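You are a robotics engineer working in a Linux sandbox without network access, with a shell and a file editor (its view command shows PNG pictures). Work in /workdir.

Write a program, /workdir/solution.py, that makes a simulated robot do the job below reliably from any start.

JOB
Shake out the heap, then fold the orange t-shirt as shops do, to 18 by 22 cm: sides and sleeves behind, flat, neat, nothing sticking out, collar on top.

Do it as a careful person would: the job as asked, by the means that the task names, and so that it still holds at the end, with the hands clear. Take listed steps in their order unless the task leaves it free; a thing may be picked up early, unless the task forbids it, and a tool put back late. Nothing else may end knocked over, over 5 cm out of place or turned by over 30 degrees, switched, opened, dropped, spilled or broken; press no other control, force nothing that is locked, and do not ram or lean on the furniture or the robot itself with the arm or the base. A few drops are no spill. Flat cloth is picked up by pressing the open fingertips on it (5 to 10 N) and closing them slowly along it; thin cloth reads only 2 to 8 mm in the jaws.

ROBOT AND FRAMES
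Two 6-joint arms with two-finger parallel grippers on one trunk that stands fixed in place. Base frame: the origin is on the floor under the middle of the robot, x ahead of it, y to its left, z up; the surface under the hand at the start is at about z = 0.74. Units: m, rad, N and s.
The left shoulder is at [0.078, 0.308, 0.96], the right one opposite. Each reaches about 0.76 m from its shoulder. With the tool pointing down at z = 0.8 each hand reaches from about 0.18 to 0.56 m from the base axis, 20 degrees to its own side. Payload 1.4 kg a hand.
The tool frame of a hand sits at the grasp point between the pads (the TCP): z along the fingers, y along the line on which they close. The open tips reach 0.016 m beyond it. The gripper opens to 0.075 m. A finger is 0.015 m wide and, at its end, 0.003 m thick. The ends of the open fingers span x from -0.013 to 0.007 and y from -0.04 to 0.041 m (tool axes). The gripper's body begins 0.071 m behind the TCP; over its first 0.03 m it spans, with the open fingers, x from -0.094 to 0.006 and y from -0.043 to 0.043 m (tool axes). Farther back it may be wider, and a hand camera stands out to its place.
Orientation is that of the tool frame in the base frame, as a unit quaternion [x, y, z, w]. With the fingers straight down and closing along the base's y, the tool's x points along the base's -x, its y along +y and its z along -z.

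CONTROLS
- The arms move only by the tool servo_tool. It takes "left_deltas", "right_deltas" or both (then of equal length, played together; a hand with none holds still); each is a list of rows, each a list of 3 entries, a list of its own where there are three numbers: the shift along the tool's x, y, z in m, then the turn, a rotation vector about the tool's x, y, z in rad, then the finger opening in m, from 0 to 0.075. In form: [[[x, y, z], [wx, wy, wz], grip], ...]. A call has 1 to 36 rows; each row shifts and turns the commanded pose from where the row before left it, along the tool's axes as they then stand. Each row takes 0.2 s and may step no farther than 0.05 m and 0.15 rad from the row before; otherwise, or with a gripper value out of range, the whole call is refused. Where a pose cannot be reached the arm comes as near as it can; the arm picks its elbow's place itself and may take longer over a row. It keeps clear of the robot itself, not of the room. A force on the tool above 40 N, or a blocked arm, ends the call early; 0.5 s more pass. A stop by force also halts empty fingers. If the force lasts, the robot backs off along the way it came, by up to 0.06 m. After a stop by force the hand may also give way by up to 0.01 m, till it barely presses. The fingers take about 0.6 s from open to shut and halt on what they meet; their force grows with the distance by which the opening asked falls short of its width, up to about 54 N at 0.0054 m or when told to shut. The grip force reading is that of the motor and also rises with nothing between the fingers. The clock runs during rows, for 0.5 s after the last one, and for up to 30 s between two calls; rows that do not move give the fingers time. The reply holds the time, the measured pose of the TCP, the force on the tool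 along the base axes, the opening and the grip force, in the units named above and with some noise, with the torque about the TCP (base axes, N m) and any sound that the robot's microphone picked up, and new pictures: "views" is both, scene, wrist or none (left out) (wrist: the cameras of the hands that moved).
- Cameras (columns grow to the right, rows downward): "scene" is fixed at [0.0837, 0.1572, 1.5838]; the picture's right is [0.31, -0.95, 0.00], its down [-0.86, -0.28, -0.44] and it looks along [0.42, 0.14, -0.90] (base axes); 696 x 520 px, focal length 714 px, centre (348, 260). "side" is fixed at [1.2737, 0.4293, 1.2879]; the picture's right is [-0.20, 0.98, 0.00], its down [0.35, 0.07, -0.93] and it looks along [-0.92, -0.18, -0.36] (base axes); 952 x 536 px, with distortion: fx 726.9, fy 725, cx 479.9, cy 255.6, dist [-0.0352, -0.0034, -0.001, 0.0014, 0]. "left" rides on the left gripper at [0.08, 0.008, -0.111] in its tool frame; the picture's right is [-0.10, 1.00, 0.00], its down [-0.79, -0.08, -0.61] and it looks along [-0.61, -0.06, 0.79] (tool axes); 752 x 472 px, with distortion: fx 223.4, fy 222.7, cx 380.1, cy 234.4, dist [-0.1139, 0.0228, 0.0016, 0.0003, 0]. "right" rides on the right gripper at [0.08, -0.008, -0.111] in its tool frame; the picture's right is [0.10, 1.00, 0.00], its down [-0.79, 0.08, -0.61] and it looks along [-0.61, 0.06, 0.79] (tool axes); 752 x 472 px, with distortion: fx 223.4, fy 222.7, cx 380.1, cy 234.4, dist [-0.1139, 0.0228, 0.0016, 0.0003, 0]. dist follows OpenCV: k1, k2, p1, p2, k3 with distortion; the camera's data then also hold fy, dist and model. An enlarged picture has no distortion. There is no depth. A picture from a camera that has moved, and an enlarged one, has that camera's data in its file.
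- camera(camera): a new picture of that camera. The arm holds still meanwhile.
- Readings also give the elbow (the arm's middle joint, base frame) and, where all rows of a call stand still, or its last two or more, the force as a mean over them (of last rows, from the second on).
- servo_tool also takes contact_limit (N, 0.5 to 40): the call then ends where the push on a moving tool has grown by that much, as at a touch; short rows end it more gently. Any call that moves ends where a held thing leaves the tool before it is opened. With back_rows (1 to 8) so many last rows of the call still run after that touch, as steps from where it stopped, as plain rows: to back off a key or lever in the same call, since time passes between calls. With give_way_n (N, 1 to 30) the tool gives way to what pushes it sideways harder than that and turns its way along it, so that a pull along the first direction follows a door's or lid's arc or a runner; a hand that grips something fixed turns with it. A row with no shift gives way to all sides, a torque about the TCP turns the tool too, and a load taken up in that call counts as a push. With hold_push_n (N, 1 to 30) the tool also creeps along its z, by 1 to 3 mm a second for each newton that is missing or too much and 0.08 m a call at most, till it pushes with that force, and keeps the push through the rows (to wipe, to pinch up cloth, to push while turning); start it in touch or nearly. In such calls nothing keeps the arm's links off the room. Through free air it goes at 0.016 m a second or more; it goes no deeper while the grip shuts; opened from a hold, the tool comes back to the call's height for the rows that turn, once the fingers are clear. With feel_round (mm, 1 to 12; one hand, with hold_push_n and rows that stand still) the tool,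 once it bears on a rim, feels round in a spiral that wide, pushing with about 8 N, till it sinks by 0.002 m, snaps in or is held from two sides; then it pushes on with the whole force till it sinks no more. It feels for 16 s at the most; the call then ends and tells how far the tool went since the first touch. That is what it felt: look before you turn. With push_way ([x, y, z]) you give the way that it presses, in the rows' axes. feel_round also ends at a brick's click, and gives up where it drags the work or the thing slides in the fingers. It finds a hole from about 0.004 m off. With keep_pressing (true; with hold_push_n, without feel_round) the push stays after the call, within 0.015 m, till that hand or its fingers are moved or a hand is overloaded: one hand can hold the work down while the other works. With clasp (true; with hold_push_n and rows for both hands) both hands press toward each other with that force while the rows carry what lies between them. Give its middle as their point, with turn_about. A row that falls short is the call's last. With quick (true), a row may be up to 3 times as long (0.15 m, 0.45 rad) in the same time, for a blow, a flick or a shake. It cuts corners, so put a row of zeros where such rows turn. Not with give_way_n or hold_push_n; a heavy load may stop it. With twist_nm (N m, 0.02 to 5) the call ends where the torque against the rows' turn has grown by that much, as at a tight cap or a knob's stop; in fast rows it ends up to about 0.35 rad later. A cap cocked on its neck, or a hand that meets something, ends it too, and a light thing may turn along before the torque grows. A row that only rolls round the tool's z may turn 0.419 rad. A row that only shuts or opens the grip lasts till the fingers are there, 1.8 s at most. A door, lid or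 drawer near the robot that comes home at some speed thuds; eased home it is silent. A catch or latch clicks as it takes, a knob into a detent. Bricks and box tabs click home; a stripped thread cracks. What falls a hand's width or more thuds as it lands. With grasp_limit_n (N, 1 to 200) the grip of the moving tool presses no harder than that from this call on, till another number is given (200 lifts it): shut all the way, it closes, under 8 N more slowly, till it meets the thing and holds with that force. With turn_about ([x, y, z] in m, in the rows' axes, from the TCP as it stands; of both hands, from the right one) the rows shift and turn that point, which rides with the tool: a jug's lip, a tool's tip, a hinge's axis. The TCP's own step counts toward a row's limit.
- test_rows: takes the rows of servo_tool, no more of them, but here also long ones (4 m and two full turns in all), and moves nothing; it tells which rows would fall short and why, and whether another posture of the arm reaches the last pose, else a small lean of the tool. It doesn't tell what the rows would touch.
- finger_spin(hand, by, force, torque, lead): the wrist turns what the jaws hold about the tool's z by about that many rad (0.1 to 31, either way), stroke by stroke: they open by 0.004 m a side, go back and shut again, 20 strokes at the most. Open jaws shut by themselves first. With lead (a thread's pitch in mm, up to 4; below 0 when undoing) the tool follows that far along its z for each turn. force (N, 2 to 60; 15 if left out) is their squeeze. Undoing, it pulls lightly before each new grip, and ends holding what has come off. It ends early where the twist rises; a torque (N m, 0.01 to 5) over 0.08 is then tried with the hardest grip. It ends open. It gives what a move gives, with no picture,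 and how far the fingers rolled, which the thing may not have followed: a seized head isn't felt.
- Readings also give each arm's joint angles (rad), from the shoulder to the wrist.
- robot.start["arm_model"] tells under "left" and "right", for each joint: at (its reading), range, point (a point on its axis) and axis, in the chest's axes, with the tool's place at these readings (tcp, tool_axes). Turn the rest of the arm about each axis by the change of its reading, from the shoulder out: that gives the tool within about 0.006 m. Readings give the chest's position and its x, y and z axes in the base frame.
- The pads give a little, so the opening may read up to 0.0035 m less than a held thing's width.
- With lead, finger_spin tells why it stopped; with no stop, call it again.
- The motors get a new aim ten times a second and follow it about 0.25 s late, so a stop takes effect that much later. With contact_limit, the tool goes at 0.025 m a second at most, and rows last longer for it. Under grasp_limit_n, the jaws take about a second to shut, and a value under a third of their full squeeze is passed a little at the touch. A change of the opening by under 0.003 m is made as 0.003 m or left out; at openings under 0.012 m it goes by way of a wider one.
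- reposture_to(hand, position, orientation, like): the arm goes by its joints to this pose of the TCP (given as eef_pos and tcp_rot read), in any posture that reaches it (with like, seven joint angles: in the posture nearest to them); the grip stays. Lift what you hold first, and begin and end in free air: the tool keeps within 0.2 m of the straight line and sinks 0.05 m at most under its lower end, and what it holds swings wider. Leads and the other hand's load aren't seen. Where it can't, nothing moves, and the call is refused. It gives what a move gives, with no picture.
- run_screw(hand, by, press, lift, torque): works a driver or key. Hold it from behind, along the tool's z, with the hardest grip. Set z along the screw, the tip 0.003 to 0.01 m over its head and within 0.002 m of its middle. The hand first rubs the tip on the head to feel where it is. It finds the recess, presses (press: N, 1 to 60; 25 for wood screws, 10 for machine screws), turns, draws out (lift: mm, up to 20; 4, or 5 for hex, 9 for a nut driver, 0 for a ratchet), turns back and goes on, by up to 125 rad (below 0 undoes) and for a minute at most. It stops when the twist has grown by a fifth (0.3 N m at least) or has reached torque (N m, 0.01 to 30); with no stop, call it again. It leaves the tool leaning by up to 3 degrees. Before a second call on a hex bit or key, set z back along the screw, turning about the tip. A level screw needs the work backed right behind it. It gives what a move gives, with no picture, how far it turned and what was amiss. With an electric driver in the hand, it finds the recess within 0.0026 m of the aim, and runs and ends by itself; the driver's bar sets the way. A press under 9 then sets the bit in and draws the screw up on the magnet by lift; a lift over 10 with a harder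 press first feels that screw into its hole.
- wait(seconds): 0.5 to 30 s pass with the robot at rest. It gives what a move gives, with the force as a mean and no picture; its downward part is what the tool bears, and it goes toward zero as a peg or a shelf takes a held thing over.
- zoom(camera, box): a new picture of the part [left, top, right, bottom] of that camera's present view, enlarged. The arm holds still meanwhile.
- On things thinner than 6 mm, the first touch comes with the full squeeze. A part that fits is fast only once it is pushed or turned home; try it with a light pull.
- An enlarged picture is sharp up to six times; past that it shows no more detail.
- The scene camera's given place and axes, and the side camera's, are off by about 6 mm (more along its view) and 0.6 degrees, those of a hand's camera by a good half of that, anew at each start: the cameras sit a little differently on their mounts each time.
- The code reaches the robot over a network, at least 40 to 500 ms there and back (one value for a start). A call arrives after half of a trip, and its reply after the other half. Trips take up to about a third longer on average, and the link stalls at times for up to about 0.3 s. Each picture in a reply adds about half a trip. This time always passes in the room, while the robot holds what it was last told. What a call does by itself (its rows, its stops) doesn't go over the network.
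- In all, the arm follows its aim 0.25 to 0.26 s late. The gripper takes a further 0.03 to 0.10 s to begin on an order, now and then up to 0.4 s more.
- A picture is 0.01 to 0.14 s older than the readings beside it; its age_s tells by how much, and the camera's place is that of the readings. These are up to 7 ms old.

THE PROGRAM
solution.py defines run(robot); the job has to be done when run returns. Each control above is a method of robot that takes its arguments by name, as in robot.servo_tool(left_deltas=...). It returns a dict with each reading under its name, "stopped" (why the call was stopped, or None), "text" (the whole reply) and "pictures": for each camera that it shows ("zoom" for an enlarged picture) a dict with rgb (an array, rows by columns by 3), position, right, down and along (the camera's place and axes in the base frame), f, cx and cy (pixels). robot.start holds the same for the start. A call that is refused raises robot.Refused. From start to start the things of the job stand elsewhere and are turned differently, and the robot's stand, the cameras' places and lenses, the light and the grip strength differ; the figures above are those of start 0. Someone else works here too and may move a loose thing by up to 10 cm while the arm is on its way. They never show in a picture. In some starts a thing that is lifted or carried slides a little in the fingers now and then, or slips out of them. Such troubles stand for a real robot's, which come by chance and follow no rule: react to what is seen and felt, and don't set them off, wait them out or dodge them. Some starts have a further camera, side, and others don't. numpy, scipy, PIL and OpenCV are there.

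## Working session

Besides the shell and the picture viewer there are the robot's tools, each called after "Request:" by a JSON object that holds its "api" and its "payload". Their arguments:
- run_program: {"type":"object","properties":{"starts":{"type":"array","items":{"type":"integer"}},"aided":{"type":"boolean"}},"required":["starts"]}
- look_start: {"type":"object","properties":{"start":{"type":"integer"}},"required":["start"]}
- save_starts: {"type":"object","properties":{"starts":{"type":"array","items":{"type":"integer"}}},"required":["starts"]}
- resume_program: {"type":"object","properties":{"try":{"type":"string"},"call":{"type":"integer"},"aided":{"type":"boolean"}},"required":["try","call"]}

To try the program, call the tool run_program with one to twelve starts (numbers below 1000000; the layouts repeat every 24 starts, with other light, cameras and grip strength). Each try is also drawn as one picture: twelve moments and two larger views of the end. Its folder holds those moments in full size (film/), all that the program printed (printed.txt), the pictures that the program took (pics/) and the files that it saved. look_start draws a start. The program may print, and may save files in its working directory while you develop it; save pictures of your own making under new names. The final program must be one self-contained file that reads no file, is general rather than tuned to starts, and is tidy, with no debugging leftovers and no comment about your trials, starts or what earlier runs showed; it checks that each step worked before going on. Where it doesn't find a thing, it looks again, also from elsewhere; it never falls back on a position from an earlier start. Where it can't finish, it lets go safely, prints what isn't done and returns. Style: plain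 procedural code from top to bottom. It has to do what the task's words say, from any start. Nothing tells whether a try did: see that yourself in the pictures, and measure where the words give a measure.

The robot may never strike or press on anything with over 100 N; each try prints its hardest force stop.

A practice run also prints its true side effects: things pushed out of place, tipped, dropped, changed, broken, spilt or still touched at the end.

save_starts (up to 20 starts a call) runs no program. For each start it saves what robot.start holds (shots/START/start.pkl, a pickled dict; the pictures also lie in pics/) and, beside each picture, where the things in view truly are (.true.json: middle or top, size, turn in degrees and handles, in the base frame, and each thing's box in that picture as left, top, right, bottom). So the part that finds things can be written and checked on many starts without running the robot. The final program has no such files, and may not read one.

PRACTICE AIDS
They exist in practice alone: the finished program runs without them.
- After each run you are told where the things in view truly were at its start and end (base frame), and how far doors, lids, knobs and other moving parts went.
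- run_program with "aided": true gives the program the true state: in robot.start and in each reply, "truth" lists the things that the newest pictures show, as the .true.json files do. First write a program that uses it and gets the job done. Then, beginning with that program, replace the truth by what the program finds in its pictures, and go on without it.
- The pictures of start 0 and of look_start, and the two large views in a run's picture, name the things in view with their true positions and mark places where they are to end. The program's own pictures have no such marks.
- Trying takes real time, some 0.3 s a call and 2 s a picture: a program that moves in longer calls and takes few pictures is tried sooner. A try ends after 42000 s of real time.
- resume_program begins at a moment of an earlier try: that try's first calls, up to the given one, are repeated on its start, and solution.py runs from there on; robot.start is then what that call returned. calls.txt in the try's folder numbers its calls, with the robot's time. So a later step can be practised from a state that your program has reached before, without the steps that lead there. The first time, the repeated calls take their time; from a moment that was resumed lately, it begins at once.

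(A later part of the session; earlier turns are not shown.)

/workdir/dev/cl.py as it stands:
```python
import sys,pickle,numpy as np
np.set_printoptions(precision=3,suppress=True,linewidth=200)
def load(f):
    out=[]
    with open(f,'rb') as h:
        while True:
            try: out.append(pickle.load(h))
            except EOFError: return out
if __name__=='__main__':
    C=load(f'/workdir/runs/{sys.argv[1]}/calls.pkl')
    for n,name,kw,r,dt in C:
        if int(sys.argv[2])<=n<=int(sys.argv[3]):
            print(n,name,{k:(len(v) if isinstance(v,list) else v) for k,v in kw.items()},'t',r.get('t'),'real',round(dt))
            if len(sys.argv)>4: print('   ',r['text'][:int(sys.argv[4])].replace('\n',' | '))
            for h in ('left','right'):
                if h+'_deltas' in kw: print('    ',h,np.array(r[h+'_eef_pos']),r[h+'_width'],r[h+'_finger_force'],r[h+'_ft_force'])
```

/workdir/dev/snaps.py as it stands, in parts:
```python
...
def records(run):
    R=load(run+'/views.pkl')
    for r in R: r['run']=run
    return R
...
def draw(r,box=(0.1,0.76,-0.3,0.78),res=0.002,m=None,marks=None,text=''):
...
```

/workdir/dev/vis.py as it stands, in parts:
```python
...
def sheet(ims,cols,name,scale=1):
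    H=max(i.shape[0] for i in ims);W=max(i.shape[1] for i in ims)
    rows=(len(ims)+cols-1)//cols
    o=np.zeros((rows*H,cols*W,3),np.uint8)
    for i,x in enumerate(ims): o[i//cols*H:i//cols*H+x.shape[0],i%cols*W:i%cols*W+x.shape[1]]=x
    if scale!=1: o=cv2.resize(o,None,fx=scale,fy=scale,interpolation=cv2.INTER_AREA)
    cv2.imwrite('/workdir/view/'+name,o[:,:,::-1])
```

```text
truly, at the end (base frame, m): orange t-shirt middle [0.433, 0.117, 0.769], its own corners (two of the hem, then the upper outer ends) [[0.478, 0.064, 0.764], [0.439, -0.04, 0.829], [0.354, 0.071, 0.744], [0.445, 0.257, 0.746]], the middle of its top edge [0.411, 0.253, 0.743], 24% lying open; red mailer left lid wing middle [0.461, -0.249, 0.741], turned to 0.0 degrees (shut 90.0, open 0.0); red mailer left back ear middle [0.375, -0.241, 0.741], turned to 0.0 degrees (shut 90.0, open 0.0); enamel basin middle [0.61, 0.02, 0.78], turned -79.0 degrees; red mailer left inner wall middle [0.29, -0.158, 0.741], turned to 0.0 degrees (shut 90.0, open 0.0); red mailer left wall top middle [0.29, -0.193, 0.741], turned to 0.0 degrees (shut 90.0, open 0.0); red mailer left outer wall middle [0.29, -0.229, 0.741], turned to -0.0 degrees (shut 90.0, open 0.0); red mailer lid middle [0.461, -0.35, 0.741], turned to -0.0 degrees (shut 90.0, open 0.0); red mailer tuck flap middle [0.543, -0.35, 0.741], turned to -0.0 degrees (shut 90.0, open 0.0); red mailer back wall middle [0.377, -0.35, 0.741], turned to -0.0 degrees (shut 90.0, open 0.0); red mailer left front ear middle [0.205, -0.241, 0.741], turned to -0.0 degrees (shut 90.0, open 0.0); red mailer middle [0.29, -0.35, 0.741], turned -90.0 degrees; leaflet middle [0.679, -0.38, 0.873], turned -90.0 degrees; red mailer front wall middle [0.204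, -0.35, 0.741], turned to 0.0 degrees (shut 90.0, open 0.0)
truly, parts that move: red mailer left inner wall turns from 90 (shut) to 0 (open) degrees: 0 at the start, 0 to 0 on the way, 0 at the end; red mailer left wall top turns from 90 (shut) to 0 (open) degrees: 0 at the start, 0 to 0 on the way, 0 at the end; red mailer left outer wall turns from 90 (shut) to 0 (open) degrees: -0 at the start, -0 to -0 on the way, -0 at the end; red mailer left front ear turns from 90 (shut) to 0 (open) degrees: -0 at the start, -0 to -0 on the way, -0 at the end; red mailer left back ear turns from 90 (shut) to 0 (open) degrees: 0 at the start, 0 to 0 on the way, 0 at the end; red mailer left lid wing turns from 90 (shut) to 0 (open) degrees: 0 at the start, 0 to 0 on the way, 0 at the end; red mailer front wall turns from 90 (shut) to 0 (open) degrees: 0 at the start, 0 to 0 on the way, 0 at the end; red mailer back wall turns from 90 (shut) to 0 (open) degrees: -0 at the start, -0 to -0 on the way, -0 at the end

start 75: the program ran to its end; ended at 263 s after 111 calls; force stops 0; side effects: none; picture: runs/015_start75/film.png
truly, at the start (base frame, m): orange t-shirt middle [0.367, 0.351, 0.772], its own corners (two of the hem, then the upper outer ends) [[0.446, 0.355, 0.741], [0.374, 0.346, 0.741], [0.318, 0.449, 0.741], [0.422, 0.274, 0.741]], the middle of its top edge [0.283, 0.373, 0.745], 20% lying open; red mailer left inner wall middle [0.29, -0.158, 0.741], turned to 0.0 degrees (shut 90.0, open 0.0); red mailer left wall top middle [0.29, -0.193, 0.741], turned to 0.0 degrees (shut 90.0, open 0.0); red mailer left outer wall middle [0.29, -0.229, 0.741], turned to -0.0 degrees (shut 90.0, open 0.0); red mailer left front ear middle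 [0.205, -0.241, 0.741], turned to -0.0 degrees (shut 90.0, open 0.0); red mailer left back ear middle [0.375, -0.241, 0.741], turned to 0.0 degrees (shut 90.0, open 0.0); enamel basin middle [0.62, 0.03, 0.78], turned -86.0 degrees; red mailer left lid wing middle [0.461, -0.249, 0.741], turned to 0.0 degrees (shut 90.0, open 0.0); red mailer middle [0.29, -0.35, 0.741], turned -90.0 degrees
truly, at the end (base frame, m): orange t-shirt middle [0.264, 0.38, 0.754], its own corners (two of the hem, then the upper outer ends) [[0.273, 0.154, 0.766], [0.329, 0.359, 0.742], [0.219, 0.529, 0.741], [0.376, 0.306, 0.741]], the middle of its top edge [0.283, 0.516, 0.742], 34% lying open; red mailer left inner wall middle [0.29, -0.158, 0.741], turned to 0.0 degrees (shut 90.0, open 0.0); red mailer left wall top middle [0.29, -0.193, 0.741], turned to 0.0 degrees (shut 90.0, open 0.0); red mailer left outer wall middle [0.29, -0.229, 0.741], turned to -0.0 degrees (shut 90.0, open 0.0); red mailer left back ear middle [0.375, -0.241, 0.741], turned to 0.0 degrees (shut 90.0, open 0.0); red mailer left front ear middle [0.205, -0.241, 0.741], turned to -0.0 degrees (shut 90.0, open 0.0); red mailer left lid wing middle [0.461, -0.249, 0.741], turned to 0.0 degrees (shut 90.0, open 0.0); red mailer back wall middle [0.377, -0.35, 0.741], turned to -0.0 degrees (shut 90.0, open 0.0); red mailer middle [0.29, -0.35, 0.741], turned -90.0 degrees; enamel basin middle [0.62, 0.03, 0.78], turned -86.0 degrees; red mailer lid middle [0.461, -0.35, 0.741], turned to -0.0 degrees (shut 90.0, open 0.0); red mailer front wall middle [0.204, -0.35, 0.741], turned to 0.0 degrees (shut 90.0, open 0.0)
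truly, parts that move: red mailer left inner wall turns from 90 (shut) to 0 (open) degrees: 0 at the start, 0 to 0 on the way, 0 at the end; red mailer left wall top turns from 90 (shut) to 0 (open) degrees: 0 at the start, 0 to 0 on the way, 0 at the end; red mailer left outer wall turns from 90 (shut) to 0 (open) degrees: -0 at the start, -0 to -0 on the way, -0 at the end; red mailer left front ear turns from 90 (shut) to 0 (open) degrees: -0 at the start, -0 to -0 on the way, -0 at the end; red mailer left back ear turns from 90 (shut) to 0 (open) degrees: 0 at the start, 0 to 0 on the way, 0 at the end; red mailer left lid wing turns from 90 (shut) to 0 (open) degrees: 0 at the start, 0 to 0 on the way, 0 at the end; red mailer back wall turns from 90 (shut) to 0 (open) degrees: -0 at the start, -0 to -0 on the way, -0 at the end; red mailer front wall turns from 90 (shut) to 0 (open) degrees: 0 at the start, 0 to 0 on the way, 0 at the end
```

```bash
cd /workdir/dev; for n in 64 65 66 67 68 69 70 71 72 73 74 75; do echo "== $n"; grep -h "SETBACK\|STOPPED\|spread\| fit \|  ->\|END\|SHORT\|\] pair \[" ../runs/015_start$n/log.txt | cut -c1-110; done; python snaps.py a.png 7 0.5 '015_start*' 'flat.look' 0.1 0.62 0.0 0.72
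```

```text
== 64
[22 t52.1] spread False 0.4643
[23 t54.9] pair [(3, 0.025), (2, 0.017)] 0.4643 [0.256 0.269] [ 0.249 -0.029] len 0.2981 open 0.52 top 0.862 [
[23 t54.9]   -> right [ 0.25 -0.03] False
[31 t72.3] spread False 0.4878
[32 t75.1] pair [(3, 0.029), (1, 0.024)] 0.4878 [0.334 0.194] [ 0.321 -0.024] len 0.2188 open 0.36 top 0.865 [
[32 t75.1]   -> left [0.326 0.148] True
[40 t88.8] spread True 0.3978
[43 t97.9] fit 0.0044 [0.321 0.164] 96 face_up False true -1.0
[52 t123.2] fit 0.0039 [0.252 0.144] 89 face_up False true 1.0
[52 t123.2] SETBACK no cloth is where it was expected
[70 t163.2] spread False 0.4592
[71 t165.9] pair [(4, 0.058), (1, 0.026)] 0.4592 [0.414 0.263] [0.3   0.014] len 0.2742 open 0.33 top 0.865 [ 
[71 t165.9]   -> left [0.368 0.172] True
[78 t178.2] spread True 0.3649
[81 t187.3] fit 0.0165 [0.102 0.249] 63 face_up True true -1.0
[81 t187.3] SETBACK the shirt doesn't come to lie flat
== 65
[22 t61.3] spread False 0.4526
[23 t64.6] pair [(3, 0.08), (1, 0.025)] 0.4526 [0.377 0.263] [0.317 0.049] len 0.2226 open 0.33 top 0.866 [ 0.
[23 t64.6]   -> left [0.36  0.216] True
[34 t87.7] spread True 0.3954
[37 t103.5] fit 0.0152 [0.125 0.237] 84 face_up True true 1.0
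[37 t103.5] SETBACK the shirt doesn't come to lie flat
[56 t152.9] spread False 0.4678
[57 t156.0] pair [(4, 0.106), (1, 0.053)] 0.4678 [0.425 0.333] [0.317 0.056] len 0.2975 open 0.29 top 0.865 [ 
[57 t156.0]   -> left [0.412 0.2  ] True
[64 t171.2] spread True 0.3733
[67 t181.4] fit 0.0144 [0.092 0.21 ] 63 face_up True true -1.0
[67 t181.4] SETBACK the shirt doesn't come to lie flat
== 66
[22 t58.2] spread False 0.4803
[23 t61.2] pair [(3, 0.098), (1, 0.024)] 0.4803 [0.442 0.34 ] [0.327 0.057] len 0.306 open 0.29 top 0.862 [ 0.
[23 t61.2]   -> left [0.386 0.22 ] True
[31 t76.3] spread True 0.4051
[34 t86.1] fit 0.0156 [0.11  0.215] 63 face_up True true -1.0
[34 t86.1] SETBACK the shirt doesn't come to lie flat
[52 t131.3] spread False 0.4211
[53 t134.3] pair [(4, 0.112), (1, 0.019)] 0.4211 [0.445 0.362] [0.318 0.073] len 0.3152 open 0.3 top 0.873 [ 0
[53 t134.3]   -> left [0.414 0.216] True
[61 t149.8] spread True 0.4018
[64 t159.7] fit 0.0185 [0.336 0.254] 120 face_up True true -1.0
[64 t159.7] SETBACK the shirt doesn't come to lie flat
[83 t205.6] spread False 0.4596
[84 t208.7] pair [(4, 0.074), (1, 0.024)] 0.4596 [0.39  0.329] [0.308 0.014] len 0.3257 open 0.31 top 0.864 [ 
[84 t208.7]   -> left [0.386 0.168] True
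[91 t223.2] spread True 0.3652
[94 t238.0] fit 0.0177 [0.318 0.236] 92 face_up True true 1.0
[94 t238.0] SETBACK the shirt doesn't come to lie flat
== 67
[22 t55.1] spread False 0.4872
[23 t58.2] pair [(3, 0.081), (1, 0.02)] 0.4872 [0.408 0.276] [0.323 0.043] len 0.2478 open 0.31 top 0.867 [ 0.
[23 t58.2]   -> left [0.372 0.208] True
[32 t73.3] spread True 0.4291
[35 t87.6] fit 0.0158 [0.109 0.256] 68 face_up True true -1.0
[35 t87.6] SETBACK the shirt doesn't come to lie flat
[52 t129.5] spread False 0.4859
[53 t132.4] pair [(3, 0.103), (1, 0.01)] 0.4859 [0.434 0.346] [0.324 0.053] len 0.3127 open 0.29 top 0.868 [ 0
[53 t132.4]   -> left [0.384 0.216] True
[62 t147.5] spread True 0.4346
[65 t157.2] fit 0.0156 [0.102 0.291] 66 face_up False true -1.0
[65 t157.2] SETBACK the shirt doesn't come to lie flat
[82 t199.8] spread False 0.4531
[83 t202.7] pair [(3, 0.032), (1, 0.022)] 0.4531 [0.47  0.308] [0.345 0.032] len 0.3033 open 0.26 top 0.865 [ 
[83 t202.7]   -> left [0.428 0.184] True
[90 t216.0] spread True 0.3693
[93 t225.6] fit 0.017 [0.214 0.195] 82 face_up True true -1.0
[93 t225.6] SETBACK the shirt doesn't come to lie flat
== 68
[21 t58.1] spread False 0.4659
[22 t61.2] pair [(3, 0.023), (1, 0.034)] 0.4659 [0.376 0.232] [ 0.332 -0.066] len 0.3013 open 0.34 top 0.869 [
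[22 t61.2]   -> left [0.334 0.106] True
[28 t78.5] spread True 0.3383
[29 t81.5] pair [(4, 0.054), (1, 0.035)] 0.3383 [0.308 0.265] [0.318 0.209] len 0.057 open 0.21 top 0.866 [ 0.
[29 t81.5]   -> left [0.31  0.268] False
[37 t98.9] spread False 0.4318
[38 t102.0] pair [(3, 0.036), (1, 0.034)] 0.4318 [0.456 0.289] [0.407 0.086] len 0.2083 open 0.18 top 0.872 [ 
[38 t102.0] SETBACK no cloth is where it was expected
[55 t144.3] spread False 0.4617
[56 t147.3] pair [(3, 0.02), (1, 0.035)] 0.4617 [0.377 0.247] [ 0.308 -0.046] len 0.3009 open 0.35 top 0.864 [
[56 t147.3]   -> left [0.332 0.126] True
[62 t164.1] spread True 0.3356
[63 t167.1] pair [(0, 0.052), (1, 0.037)] 0.3356 [0.299 0.24 ] [0.3   0.226] len 0.0141 open 0.22 top 0.863 [ 
[63 t167.1]   -> left [0.336 0.27 ] False
[72 t184.5] spread False 0.4524
[73 t187.5] pair [(3, 0.024), (1, 0.039)] 0.4524 [0.41  0.261] [ 0.505 -0.145] len 0.4168 open 0.2 top 0.864 [
[73 t187.5]   -> left [0.399 0.239] False
[80 t202.3] spread False 0.45
[81 t205.4] pair [(3, 0.028), (1, 0.039)] 0.45 [0.384 0.192] [ 0.45  -0.056] len 0.2572 open 0.22 top 0.869 [ 
[81 t205.4]   -> left [0.388 0.197] False
[88 t220.5] spread False 0.377
== 69
[21 t54.4] spread False 0.488
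[22 t57.3] pair [(2, 0.029), (3, 0.018)] 0.488 [0.26  0.253] [ 0.244 -0.037] len 0.29 open 0.54 top 0.865 [ 0.
[22 t57.3]   -> right [ 0.244 -0.037] False
[33 t86.1] spread False 0.5137
[34 t89.0] pair [(2, 0.027), (0, 0.018)] 0.5137 [0.334 0.191] [ 0.32  -0.025] len 0.2161 open 0.35 top 0.869 [
[34 t89.0]   -> left [0.322 0.148] True
[41 t106.0] spread True 0.373
[44 t115.5] fit 0.0049 [0.3   0.177] 91 face_up True true 1.0
[53 t137.0] fit 0.0057 [0.293 0.174] 85 face_up False true -1.0
[64 t165.6] SETBACK the hands can't reach the cloth
[82 t206.3] spread False 0.4595
[83 t209.1] pair [(4, 0.082), (0, 0.029)] 0.4595 [0.382 0.181] [0.312 0.023] len 0.1728 open 0.3 top 0.867 [ 0
[83 t209.1]   -> left [0.382 0.182] True
[90 t225.0] spread True 0.3659
[93 t234.8] fit 0.0177 [0.318 0.245] 87 face_up False true -1.0
[93 t234.8] SETBACK the shirt doesn't come to lie flat
== 70
[22 t58.5] spread False 0.4621
[23 t61.5] pair [(3, 0.077), (1, 0.024)] 0.4621 [0.455 0.342] [0.322 0.055] len 0.3162 open 0.29 top 0.869 [ 0
[23 t61.5]   -> left [0.392 0.214] True
[30 t78.5] spread True 0.3677
[33 t88.6] fit 0.0159 [0.096 0.195] 75 face_up True true -1.0
[33 t88.6] SETBACK the shirt doesn't come to lie flat
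[55 t144.2] spread False 0.483
[56 t147.1] pair [(4, 0.051), (0, 0.021)] 0.483 [0.366 0.287] [0.315 0.024] len 0.2678 open 0.34 top 0.867 [ 0
[56 t147.1]   -> left [0.39 0.18] True
[62 t163.0] spread True 0.3387
[63 t166.1] pair [(2, 0.135), (0, 0.022)] 0.3387 [0.409 0.294] [0.372 0.139] len 0.1589 open 0.21 top 0.875 [ 
[63 t166.1]   -> left [0.398 0.253] False
[70 t180.5] spread False 0.3661
[71 t183.4] pair [(2, 0.131), (0, 0.022)] 0.3661 [0.306 0.194] [0.286 0.087] len 0.1083 open 0.31 top 0.866 [ 
[71 t183.4]   -> left [0.306 0.194] False
[78 t197.4] spread False 0.3551
[79 t200.4] pair [(3, 0.078), (0, 0.022)] 0.3551 [0.26 0.24] [0.246 0.169] len 0.0725 open 0.37 top 0.87 [ 0.4
[79 t200.4]   -> left [0.26 0.24] False
[86 t214.1] spread False 0.4176
[87 t217.2] pair [(2, 0.051), (0, 0.022)] 0.4176 [0.45  0.306] [ 0.504 -0.131] len 0.4402 open 0.2 top 0.878 [
[87 t217.2]   -> left [0.399 0.215] False
[94 t232.2] spread False 0.4105
[95 t235.1] pair [(2, 0.06), (0, 0.023)] 0.4105 [0.432 0.278] [ 0.505 -0.129] len 0.4137 open 0.2 top 0.867 [ 
[95 t235.1]   -> left [0.4   0.208] False
== 71
[21 t54.8] spread False 0.4396
[22 t57.6] pair [(3, 0.021), (1, 0.133)] 0.4396 [0.324 0.101] [ 0.389 -0.102] len 0.2126 open 0.29 top 0.868 [
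[22 t57.6]   -> left [0.338 0.068] True
[24 t59.6] SHORT 
[24 t61.1] SETBACK a hand fell short of its aim
[25 t61.1] SHORT 
[41 t99.3] spread False 0.4523
[42 t102.2] pair [(3, 0.017), (1, 0.038)] 0.4523 [0.427 0.037] [ 0.444 -0.091] len 0.1291 open 0.22 top 0.864 
[42 t102.2] SETBACK no shoulder is where it was expected
[60 t141.9] spread False 0.4818
[61 t144.8] pair [(3, 0.022), (2, 0.021)] 0.4818 [0.255 0.272] [ 0.238 -0.03 ] len 0.3016 open 0.53 top 0.861 
[61 t144.8]   -> right [ 0.238 -0.03 ] False
[70 t164.4] spread False 0.5161
[71 t167.3] pair [(3, 0.022), (1, 0.015)] 0.5161 [0.332 0.201] [ 0.324 -0.003] len 0.2042 open 0.34 top 0.866 
[71 t167.3]   -> left [0.324 0.17 ] True
[79 t184.8] spread True 0.4014
[82 t194.2] fit 0.0055 [0.347 0.173] 103 face_up False true -1.0
[83 t197.1] SETBACK the hands can't reach the cloth
[101 t241.2] spread False 0.4484
[102 t244.1] pair [(4, 0.034), (1, 0.03)] 0.4484 [0.364 0.18 ] [ 0.314 -0.005] len 0.1917 open 0.32 top 0.863 
[102 t244.1]   -> left [0.356 0.162] True
[108 t259.3] spread True 0.3344
[109 t262.2] pair [(2, 0.037), (1, 0.038)] 0.3344 [0.376 0.297] [0.421 0.102] len 0.2005 open 0.18 top 0.866 [
[109 t262.2]   -> left [0.398 0.316] False
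[119 t278.1] spread False 0.5164
== 72
[21 t60.2] spread False 0.4852
[22 t63.3] pair [(3, 0.024), (1, 0.041)] 0.4852 [0.401 0.239] [ 0.348 -0.074] len 0.3177 open 0.34 top 0.869 [
[22 t63.3]   -> left [0.35  0.098] True
[29 t79.1] spread True 0.3636
[32 t89.5] fit 0.0174 [0.109 0.255] 63 face_up False true 1.0
[32 t89.5] SETBACK the shirt doesn't come to lie flat
[49 t136.5] spread False 0.4703
[50 t139.8] pair [(4, 0.042), (1, 0.059)] 0.4703 [0.373 0.199] [ 0.412 -0.064] len 0.266 open 0.32 top 0.866 [
[50 t139.8]   -> left [0.376 0.11 ] True
[56 t154.0] spread True 0.3409
[57 t157.1] pair [(2, 0.017), (1, 0.063)] 0.3409 [0.255 0.259] [0.218 0.045] len 0.2172 open 0.51 top 0.866 [ 
[57 t157.1]   -> left [0.318 0.297] False
[66 t176.2] spread False 0.4811
[67 t179.4] pair [(4, 0.035), (1, 0.058)] 0.4811 [0.376 0.278] [ 0.44  -0.024] len 0.3089 open 0.26 top 0.868 
[67 t179.4]   -> left [0.38  0.284] False
[74 t196.1] spread False 0.468
[75 t199.2] pair [(4, 0.019), (1, 0.058)] 0.468 [0.41  0.267] [ 0.403 -0.015] len 0.2821 open 0.23 top 0.867 [
[75 t199.2] SETBACK no cloth is where it was expected
== 73
[21 t59.2] spread False 0.4614
[22 t62.3] pair [(3, 0.063), (1, 0.023)] 0.4614 [0.379 0.245] [0.34  0.032] len 0.2168 open 0.33 top 0.864 [ 0
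[22 t62.3]   -> left [0.366 0.202] True
[31 t79.7] spread True 0.4253
[34 t90.2] fit 0.015 [0.143 0.322] 63 face_up False true 1.0
[34 t90.2] SETBACK the shirt doesn't come to lie flat
[52 t137.5] spread False 0.4606
[53 t140.5] pair [(4, 0.053), (1, 0.025)] 0.4606 [0.384 0.249] [ 0.43  -0.022] len 0.2744 open 0.29 top 0.871 
[53 t140.5]   -> left [0.384 0.25 ] False
[60 t157.1] spread False 0.4017
[61 t160.3] pair [(3, 0.081), (1, 0.025)] 0.4017 [0.321 0.153] [0.294 0.085] len 0.0734 open 0.34 top 0.866 [ 
[61 t160.3]   -> left [0.386 0.232] True
[69 t176.5] spread True 0.3962
[72 t187.6] fit 0.0146 [0.162 0.174] 91 face_up False true 1.0
[72 t187.6] SETBACK the shirt doesn't come to lie flat
== 74
[22 t57.1] spread False 0.4818
[23 t60.1] pair [(3, 0.111), (1, 0.02)] 0.4818 [0.42  0.338] [0.318 0.063] len 0.2936 open 0.31 top 0.861 [ 0.
[23 t60.1]   -> left [0.378 0.226] True
[32 t76.6] spread True 0.4346
[35 t87.0] fit 0.0157 [0.136 0.32 ] 72 face_up False true -1.0
[35 t87.0] SETBACK the shirt doesn't come to lie flat
[52 t129.4] spread False 0.4777
[53 t132.4] pair [(4, 0.048), (1, 0.088)] 0.4777 [0.432 0.272] [ 0.39  -0.062] len 0.3366 open 0.28 top 0.863 
[53 t132.4]   -> left [0.39 0.11] True
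[59 t145.8] spread True 0.3324
[60 t148.9] pair [(3, 0.131), (1, 0.086)] 0.3324 [0.284 0.307] [0.31  0.204] len 0.1056 open 0.32 top 0.861 [ 
[60 t148.9]   -> left [0.334 0.34 ] False
[68 t164.7] spread False 0.48
[69 t167.7] pair [(4, 0.058), (1, 0.091)] 0.48 [0.367 0.216] [ 0.446 -0.032] len 0.261 open 0.29 top 0.865 [ 0
[69 t167.7]   -> left [0.375 0.228] False
[75 t183.0] spread False 0.3805
[76 t186.2] pair [(4, 0.059), (1, 0.09)] 0.3805 [0.377 0.262] [ 0.469 -0.022] len 0.2978 open 0.21 top 0.866 [
[76 t186.2]   -> left [0.384 0.27 ] False
[83 t201.2] spread False 0.3964
[84 t204.1] pair [(4, 0.092), (1, 0.09)] 0.3964 [0.338 0.253] [0.326 0.159] len 0.0948 open 0.26 top 0.86 [ 0.
[84 t204.1]   -> left [0.34  0.257] False
[92 t219.2] spread False 0.424
[93 t222.5] pair [(3, 0.07), (1, 0.074)] 0.424 [0.381 0.28 ] [0.354 0.071] len 0.2102 open 0.23 top 0.866 [ 0.
[93 t222.5]   -> left [0.389 0.288] False
[96 t230.3] SETBACK the shirt doesn't come to hang by a shoulder and the hem
== 75
[21 t58.9] spread False 0.492
[22 t61.8] pair [(3, 0.022), (1, 0.02)] 0.492 [0.304 0.2  ] [ 0.282 -0.027] len 0.2275 open 0.42 top 0.873 [ 0
[22 t61.8]   -> left [0.296 0.146] True
[31 t77.0] spread True 0.426
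[34 t86.4] fit 0.0168 [0.275 0.187] 87 face_up False true 1.0
[34 t86.4] SETBACK the shirt doesn't come to lie flat
[45 t115.6] SETBACK the hands can't reach the cloth
[56 t141.7] SETBACK the hands can't reach the cloth
[74 t185.3] spread False 0.3557
[75 t188.3] pair [(4, 0.054), (0, 0.046)] 0.3557 [0.272 0.171] [0.274 0.156] len 0.0154 open 0.33 top 0.874 [ 
[75 t188.3]   -> left [0.271 0.169] False
[84 t202.9] spread False 0.3964
[85 t205.8] pair [(2, 0.023), (0, 0.045)] 0.3964 [0.298 0.167] [ 0.293 -0.048] len 0.2144 open 0.4 top 0.87 [ 
[85 t205.8]   -> left [0.294 0.126] True
[91 t218.4] spread True 0.3375
[92 t221.3] pair [(4, 0.081), (0, 0.045)] 0.3375 [0.284 0.253] [ 0.395 -0.014] len 0.2893 open 0.33 top 0.868 
[92 t221.3]   -> left [0.292 0.26 ] False
[100 t237.3] spread False 0.4365
[101 t240.4] pair [(2, 0.019), (0, 0.048)] 0.4365 [0.368 0.148] [0.376 0.014] len 0.1342 open 0.24 top 0.873 [
[101 t240.4]   -> left [0.406 0.184] True
[108 t253.5] spread True 0.3639
```

View /workdir/view/a.png

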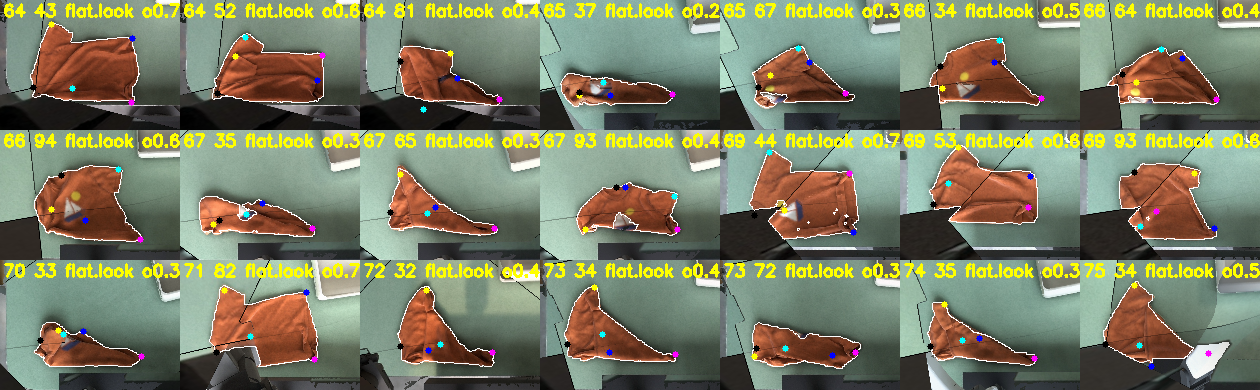

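```bash
cd /workdir/dev; cat > t9.py <<'E'
import sys,glob,re,numpy as np,core
from snaps import *
ims=[]
for n in (64,69,71,73,74,67,72,65,66,75):
    R=records(f'/workdir/runs/015_start{n}')
    k=[i for i,r in enumerate(R) if r['tag']=='flat.look'][0]
    p=[r for r in R[:k] if r['tag']=='pair.look'][-1]
    ims+=[draw(p,(0.2,0.56,-0.16,0.4),0.0017),draw(R[k],(0.17,0.6,0.1,0.66),0.0017)]
sheet(ims,4,'a.png')
E
python t9.py
```

```text
(no output)
```

View /workdir/view/a.png

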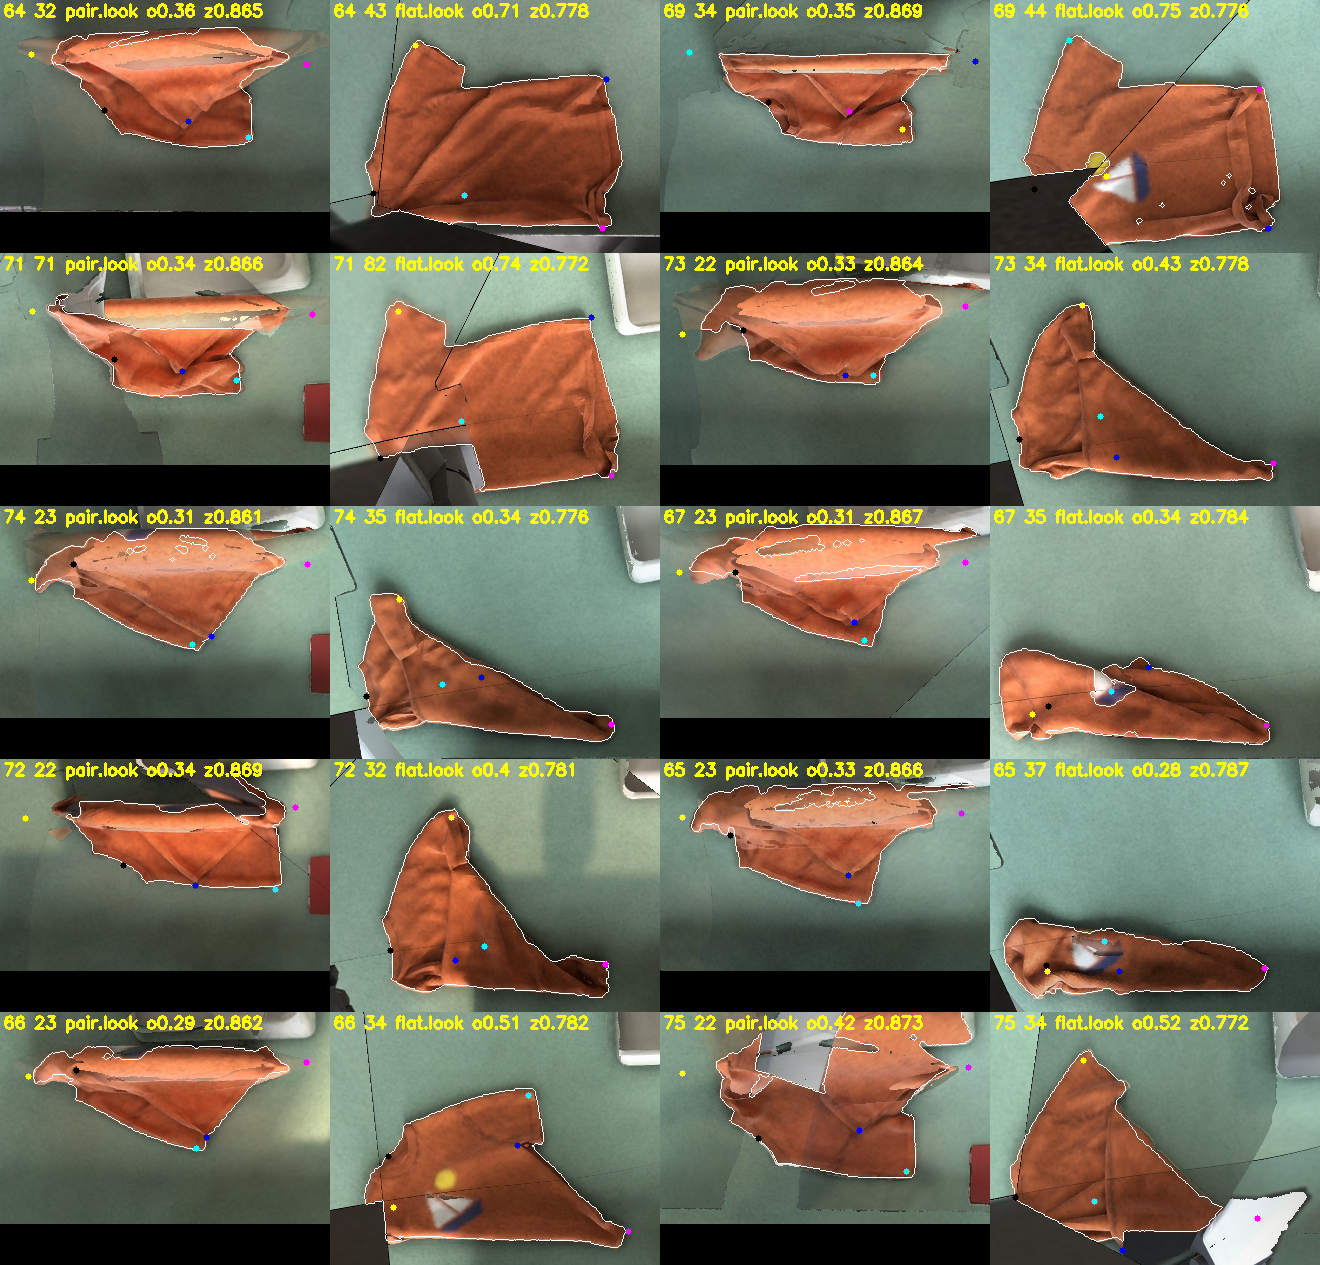

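```bash
cd /workdir/dev; cat > t9.py <<'E'
import sys,glob,re,numpy as np,core,pickle
from snaps import *
ims=[]
for n in (64,65,68,72):
    R=records(f'/workdir/runs/015_start{n}')
    T=[t for t in pickle.load(open(f'/workdir/runs/015_start{n}/start.pkl','rb'))['truth'] if 'shirt' in t['name']][0]
    c=T['centre']; ims.append(draw(R[0],(c[0]-.16,c[0]+.16,c[1]-.16,c[1]+.16),0.001,marks=np.array(T['own_corners']+[T['neck']])))
sheet(ims,4,'a.png')
ims=[]
for n,ns in ((64,(43,52)),(69,(44,53)),(71,(82,)),(75,(34,))):
    for r in records(f'/workdir/runs/015_start{n}'):
        if r['n'] in ns and r['tag']=='flat.look': ims.append(draw(r,(0.1,0.62,0.05,0.7),0.0015)); print(n,r['n'],{h:r['hands'][h][0] for h in r['hands']},[v['position'] for v in r['views']])
sheet(ims,3,'b.png')
E
python t9.py; sed -n '/\[40 /,/\[53 /p' ../runs/015_start64/log.txt | cut -c1-220;  sed -n '/\[41 /,/\[64 /p' ../runs/015_start69/log.txt | cut -c1-220
```

```text
64 43 {'left': array([0.298, 0.441, 1.149]), 'right': array([ 0.331, -0.079,  1.077])} [array([0.2  , 0.194, 1.588]), array([ 0.356, -0.163,  1.187]), array([0.178, 0.408, 1.203])]
64 52 {'left': array([0.298, 0.442, 1.149]), 'right': array([ 0.33 , -0.079,  1.077])} [array([0.2  , 0.194, 1.588]), array([ 0.355, -0.163,  1.186]), array([0.179, 0.407, 1.203])]
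69 44 {'left': array([0.3  , 0.44 , 1.148]), 'right': array([ 0.332, -0.08 ,  1.076])} [array([0.522, 0.175, 1.674]), array([ 0.347, -0.164,  1.181]), array([0.174, 0.413, 1.206])]
69 53 {'left': array([0.302, 0.443, 1.148]), 'right': array([ 0.332, -0.08 ,  1.078])} [array([0.522, 0.175, 1.674]), array([ 0.346, -0.164,  1.184]), array([0.175, 0.415, 1.206])]
71 82 {'left': array([0.3  , 0.441, 1.149]), 'right': array([ 0.33 , -0.08 ,  1.076])} [array([0.334, 0.386, 1.619]), array([ 0.354, -0.162,  1.182]), array([0.179, 0.407, 1.202])]
75 34 {'left': array([0.299, 0.442, 1.149]), 'right': array([ 0.33 , -0.079,  1.076])} [array([-0.166,  0.44 ,  1.445]), array([ 0.349, -0.161,  1.179]), array([0.177, 0.409, 1.206])]
[40 t88.8] spread True 0.3978
[40 t88.8] place [0.305 0.16 ] 89.9544 0.0001
[41 t94.6] laid 0.3918 [('left', array([0.22 , 0.56 , 0.767]), 0.0023), ('right', array([0.23 , 0.186, 0.774]), 0.0027)]
[43 t97.9] flat look [0, 103, 80] area 0.1028 open 0.71 top 0.778 [0.466 0.19  0.744 0.212 0.197 0.756 0.269 0.432 0.741 0.523 0.516 0.745 0.272 0.587 0.744]
[43 t97.9]   print scene 0 0
[43 t97.9]   print right 0 0
[43 t97.9]   print left 0 0
[43 t97.9] fit 0.0044 [0.321 0.164] 96 face_up False true -1.0
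[43 t97.9]   profile [0.004 0.429] [-0.097 -0.095 -0.089 -0.083 -0.074 -0.065 -0.042  0.152  0.157  0.158  0.155  0.2    0.242  0.171]
[44 t100.6]   pinch left [0.348 0.586] moved [-2.203 -5.017] agreed 22.0 shift [ 2.887 -1.098 -1.429]
[44 t100.6]   pinch right [0.398 0.176] moved [-0.177  1.783] agreed 62.0 shift [ -2.208 -10.14   -3.626]
[45 t103.8]   closed left bite 0.028 0.009 head -24 tilt 0.04 off 3 lag [ 0.008  2.32  14.711] 7.3 w 0.0023 54.1
[45 t103.8]   closed right bite 0.028 0.009 head 13 tilt 0.6 off 7 lag [10.091 17.51  31.275] 5.5 w 0.0027 53.5
[46 t106.6]   stretch 0.3672 0.3648
[47 t107.3]   stretch 0.3992 0.3902
[48 t108.1]   stretch 0.4312 0.4073
[49 t109.4] place [0.305 0.16 ] 89.9544 0.0001
[50 t114.6] laid 0.4013 [('left', array([0.224, 0.571, 0.767]), 0.0023), ('right', array([0.232, 0.185, 0.773]), 0.0023)]
[52 t123.2] flat look [0, 111, 50] area 0.0885 open 0.6 top 0.773 [0.3   0.172 0.749 0.399 0.151 0.742 0.474 0.46  0.741 0.394 0.501 0.757 0.247 0.574 0.744]
[52 t123.2]   print scene 0 0
[52 t123.2]   print right 0 0
[52 t123.2]   print left 0 0
[52 t123.2] fit 0.0039 [0.252 0.144] 89 face_up False true 1.0
[52 t123.2]   profile [0.005 0.442] [-0.037 -0.042 -0.041 -0.043 -0.044 -0.033 -0.022  0.157  0.154  0.157  0.156  0.2    0.221  0.15 ]
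[52 t123.2] SETBACK no cloth is where it was expected
[57 t133.8] setback look [0, 114, 93] area 0.0878 open 0.6 top 0.773 [0.3   0.172 0.749 0.399 0.151 0.742 0.474 0.46  0.741 0.394 0.501 0.757 0.247 0.574 0.744]
[58 t136.1]   pinch left [0.249 0.588] moved [-39.6  -4. ] agreed 35.0 shift [ 3.214 -1.067 -2.555]
[59 t139.1]   closed left bite 0.034 -0.004 head 27 tilt 0.04 off 0 lag [ 1.082  0.351 13.495] 10.7 w 0.0023 53.8
[63 t151.1] tail2 look [0, 104] area 0.0499 open 0.34 top 0.856 [0.315 0.143 0.751 0.338 0.085 0.742 0.305 0.304 0.749 0.399 0.369 0.741 0.312 0.462 0.802]
[64 t153.2]   pinch right [0.351 0.076] moved [0. 0.] agreed 107.0 shift [-0.68  -7.6    2.072]
[65 t156.1]   closed right bite 0.034 -0.004 head 1 tilt 0.04 off 0 lag [ 3.033  3.616 25.288] 8.4 w 0.0023 53.9
[66 t159.4]   stretch 0.3781 0.3761
[67 t160.1]   stretch 0.4101 0.4054
[68 t160.9]   stretch 0.4421 0.4341
[69 t161.8]   stretch 0.4741 0.4592
[70 t163.2] spread False 0.4592
[71 t165.9] pair [(4, 0.058), (1, 0.026)] 0.4592 [0.414 0.263] [0.3   0.014] len 0.2742 open 0.33 top 0.865 [ 0.299  0.012  0.745  0.458 -0.133  0.853  0.355  0.122  0.742  0.483  0.189  0.768  0.446  0.326  0.814]
[71 t165.9]   -> left [0.368 0.172] True
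[73 t169.3]   pinch left [0.368 0.172] moved [17.121 -7.412] agreed 51.0 shift [-1.963  7.5   -0.442]
[74 t172.4]   closed left bite 0.03 0.006 head -113 tilt 0.04 off 0 lag [12.358 -2.634 14.14 ] 6.4 w 0.0023 53.7
[75 t175.3]   stretch 0.32 0.3189
[76 t176.1]   stretch 0.352 0.3436
[77 t176.9]   stretch 0.384 0.3649
[78 t178.2] spread True 0.3649
[78 t178.2] place [0.305 0.16 ] 89.9544 0.0001
[79 t184.0] laid 0.3589 [('left', array([0.22 , 0.528, 0.766]), 0.0019), ('right', array([0.229, 0.185, 0.772]), 0.0023)]
[81 t187.3] flat look [0, 85, 100] area 0.0551 open 0.4 top 0.781 [0.307 0.33  0.742 0.225 0.163 0.745 0.183 0.468 0.761 0.409 0.359 0.745 0.375 0.559 0.742]
[81 t187.3]   print scene 0 68
[81 t187.3]   print right 0 0
[81 t187.3]   print left 0 53
[81 t187.3] fit 0.0165 [0.102 0.249] 63 face_up True true -1.0
[81 t187.3]   profile [-0.022  0.416] [ 0.11   0.089  0.065  0.036  0.01  -0.003  0.037  0.159  0.151  0.159  0.155  0.222  0.207  0.188]
[81 t187.3] SETBACK the shirt doesn't come to lie flat
[41 t106.0] spread True 0.373
[41 t106.0] place [0.305 0.16 ] 89.9544 0.0001
[42 t112.0] laid 0.367 [('left', array([0.221, 0.539, 0.769]), 0.0028), ('right', array([0.23 , 0.182, 0.772]), 0.002)]
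[44 t115.5] flat look [0, 63, 116] area 0.1022 open 0.75 top 0.776 [0.212 0.188 0.754 0.449 0.203 0.76  0.532 0.525 0.746 0.3   0.463 0.741 0.279 0.586 0.742]
[44 t115.5]   print scene 102 265
[44 t115.5]   print right 139 0
[44 t115.5]   print left 229 63
[44 t115.5] fit 0.0049 [0.3   0.177] 91 face_up True true 1.0
[44 t115.5]   profile [-0.005  0.416] [-0.086 -0.091 -0.098 -0.106 -0.107 -0.091  0.012  0.15   0.153  0.158  0.16   0.184  0.227  0.21 ]
[45 t118.4]   pinch left [0.362 0.591] moved [0.557 1.011] agreed 24.0 shift [ 1.793 -0.008 -1.026]
[45 t118.4]   pinch right [0.379 0.18 ] moved [-0.018  1.945] agreed 65.0 shift [ 4.996  0.61  -4.823]
[46 t121.8]   closed left bite 0.028 0.009 head -29 tilt 0.04 off 3 lag [-0.486  0.155 18.512] 5.9 w 0.002 56.9
[46 t121.8]   closed right bite 0.028 0.009 head 8 tilt 0.6 off 7 lag [ 8.923 13.233 24.105] 3.3 w 0.002 43.6
[47 t124.5]   stretch 0.3807 0.3809
[48 t125.4]   stretch 0.4127 0.4067
[49 t126.3]   stretch 0.4447 0.4267
[50 t127.7] place [0.345 0.16 ] 89.9544 0.0001
[51 t133.2] laid 0.4207 [('left', array([0.265, 0.592, 0.765]), 0.0018), ('right', array([0.266, 0.183, 0.771]), 0.002)]
[53 t137.0] flat look [0, 69, 117] area 0.0918 open 0.64 top 0.772 [0.434 0.201 0.742 0.312 0.209 0.756 0.409 0.529 0.75  0.55  0.487 0.744 0.324 0.588 0.744]
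[53 t137.0]   print scene 0 0
[53 t137.0]   print right 0 0
[53 t137.0]   print left 0 0
[53 t137.0] fit 0.0057 [0.293 0.174] 85 face_up False true -1.0
[53 t137.0]   profile [-0.001  0.425] [-0.043 -0.052 -0.057 -0.059 -0.062 -0.064 -0.016  0.145  0.16   0.152  0.149  0.192  0.237  0.191]
[54 t139.9]   pinch left [0.557 0.476] moved [-2.   1.2] agreed 71.0 shift [-1.299  0.158  2.734]
[55 t143.1]   closed left bite 0.03 0.006 head 87 tilt 0.12 off 0 lag [ 2.277  1.576 22.107] 6.7 w 0.0024 57.1
[56 t146.2]   over [('left', array([0.341, 0.472, 0.768]), array([1.454, 2.513, 2.649]), 0.0024)]
[58 t149.8] far look [0, 81] area 0.0767 open 0.53 top 0.772 [0.434 0.201 0.742 0.312 0.209 0.756 0.415 0.525 0.748 0.33  0.477 0.757 0.334 0.587 0.743]
[58 t149.8]   profile [-0.002  0.416] [-0.102 -0.106 -0.103 -0.102 -0.098 -0.095 -0.043  0.096  0.106  0.103  0.098  0.088  0.091  0.087]
[58 t149.8] strip [0.354 0.174] 91 0.4194
[59 t152.3]   pinch left [0.442 0.185] moved [ 4.8 -7.2] agreed 77.0 shift [0.775 0.728 4.629]
[59 t152.3]   pinch right [0.256 0.184] moved [13.6 -8.8] agreed 15.0 shift [ 4.777 -1.365 -9.242]
[60 t155.8]   closed left bite 0.028 0.009 head -89 tilt 0.52 off 0 lag [ 1.096 -2.825 18.385] 11.1 w 0.0024 56.5
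[60 t155.8]   closed right bite 0.028 0.009 head 91 tilt 0.52 off 0 lag [ 7.638 14.489 22.478] 3.9 w 0.0025 57.6
[60 t155.8] goal [ 0.325 -0.16 ]
[63 t162.6] drag look [0, 78, 85] area 0.0791 open 0.54 top 0.772 [ 0.415 -0.131  0.742  0.281 -0.13   0.759  0.378  0.201  0.749  0.297  0.145  0.757  0.292  0.256  0.743]
[63 t162.6]   profile [-0.003  0.417] [-0.085 -0.103 -0.101 -0.098 -0.094 -0.091 -0.086  0.098  0.106  0.107  0.096  0.091  0.09   0.083]
[63 t162.6] strip [ 0.328 -0.15 ] 93 0.417
[64 t165.6]   pinch left [0.387 0.244] moved [-4.  2.] agreed 57.0 shift [ 1.498 -0.55   5.09 ]
```

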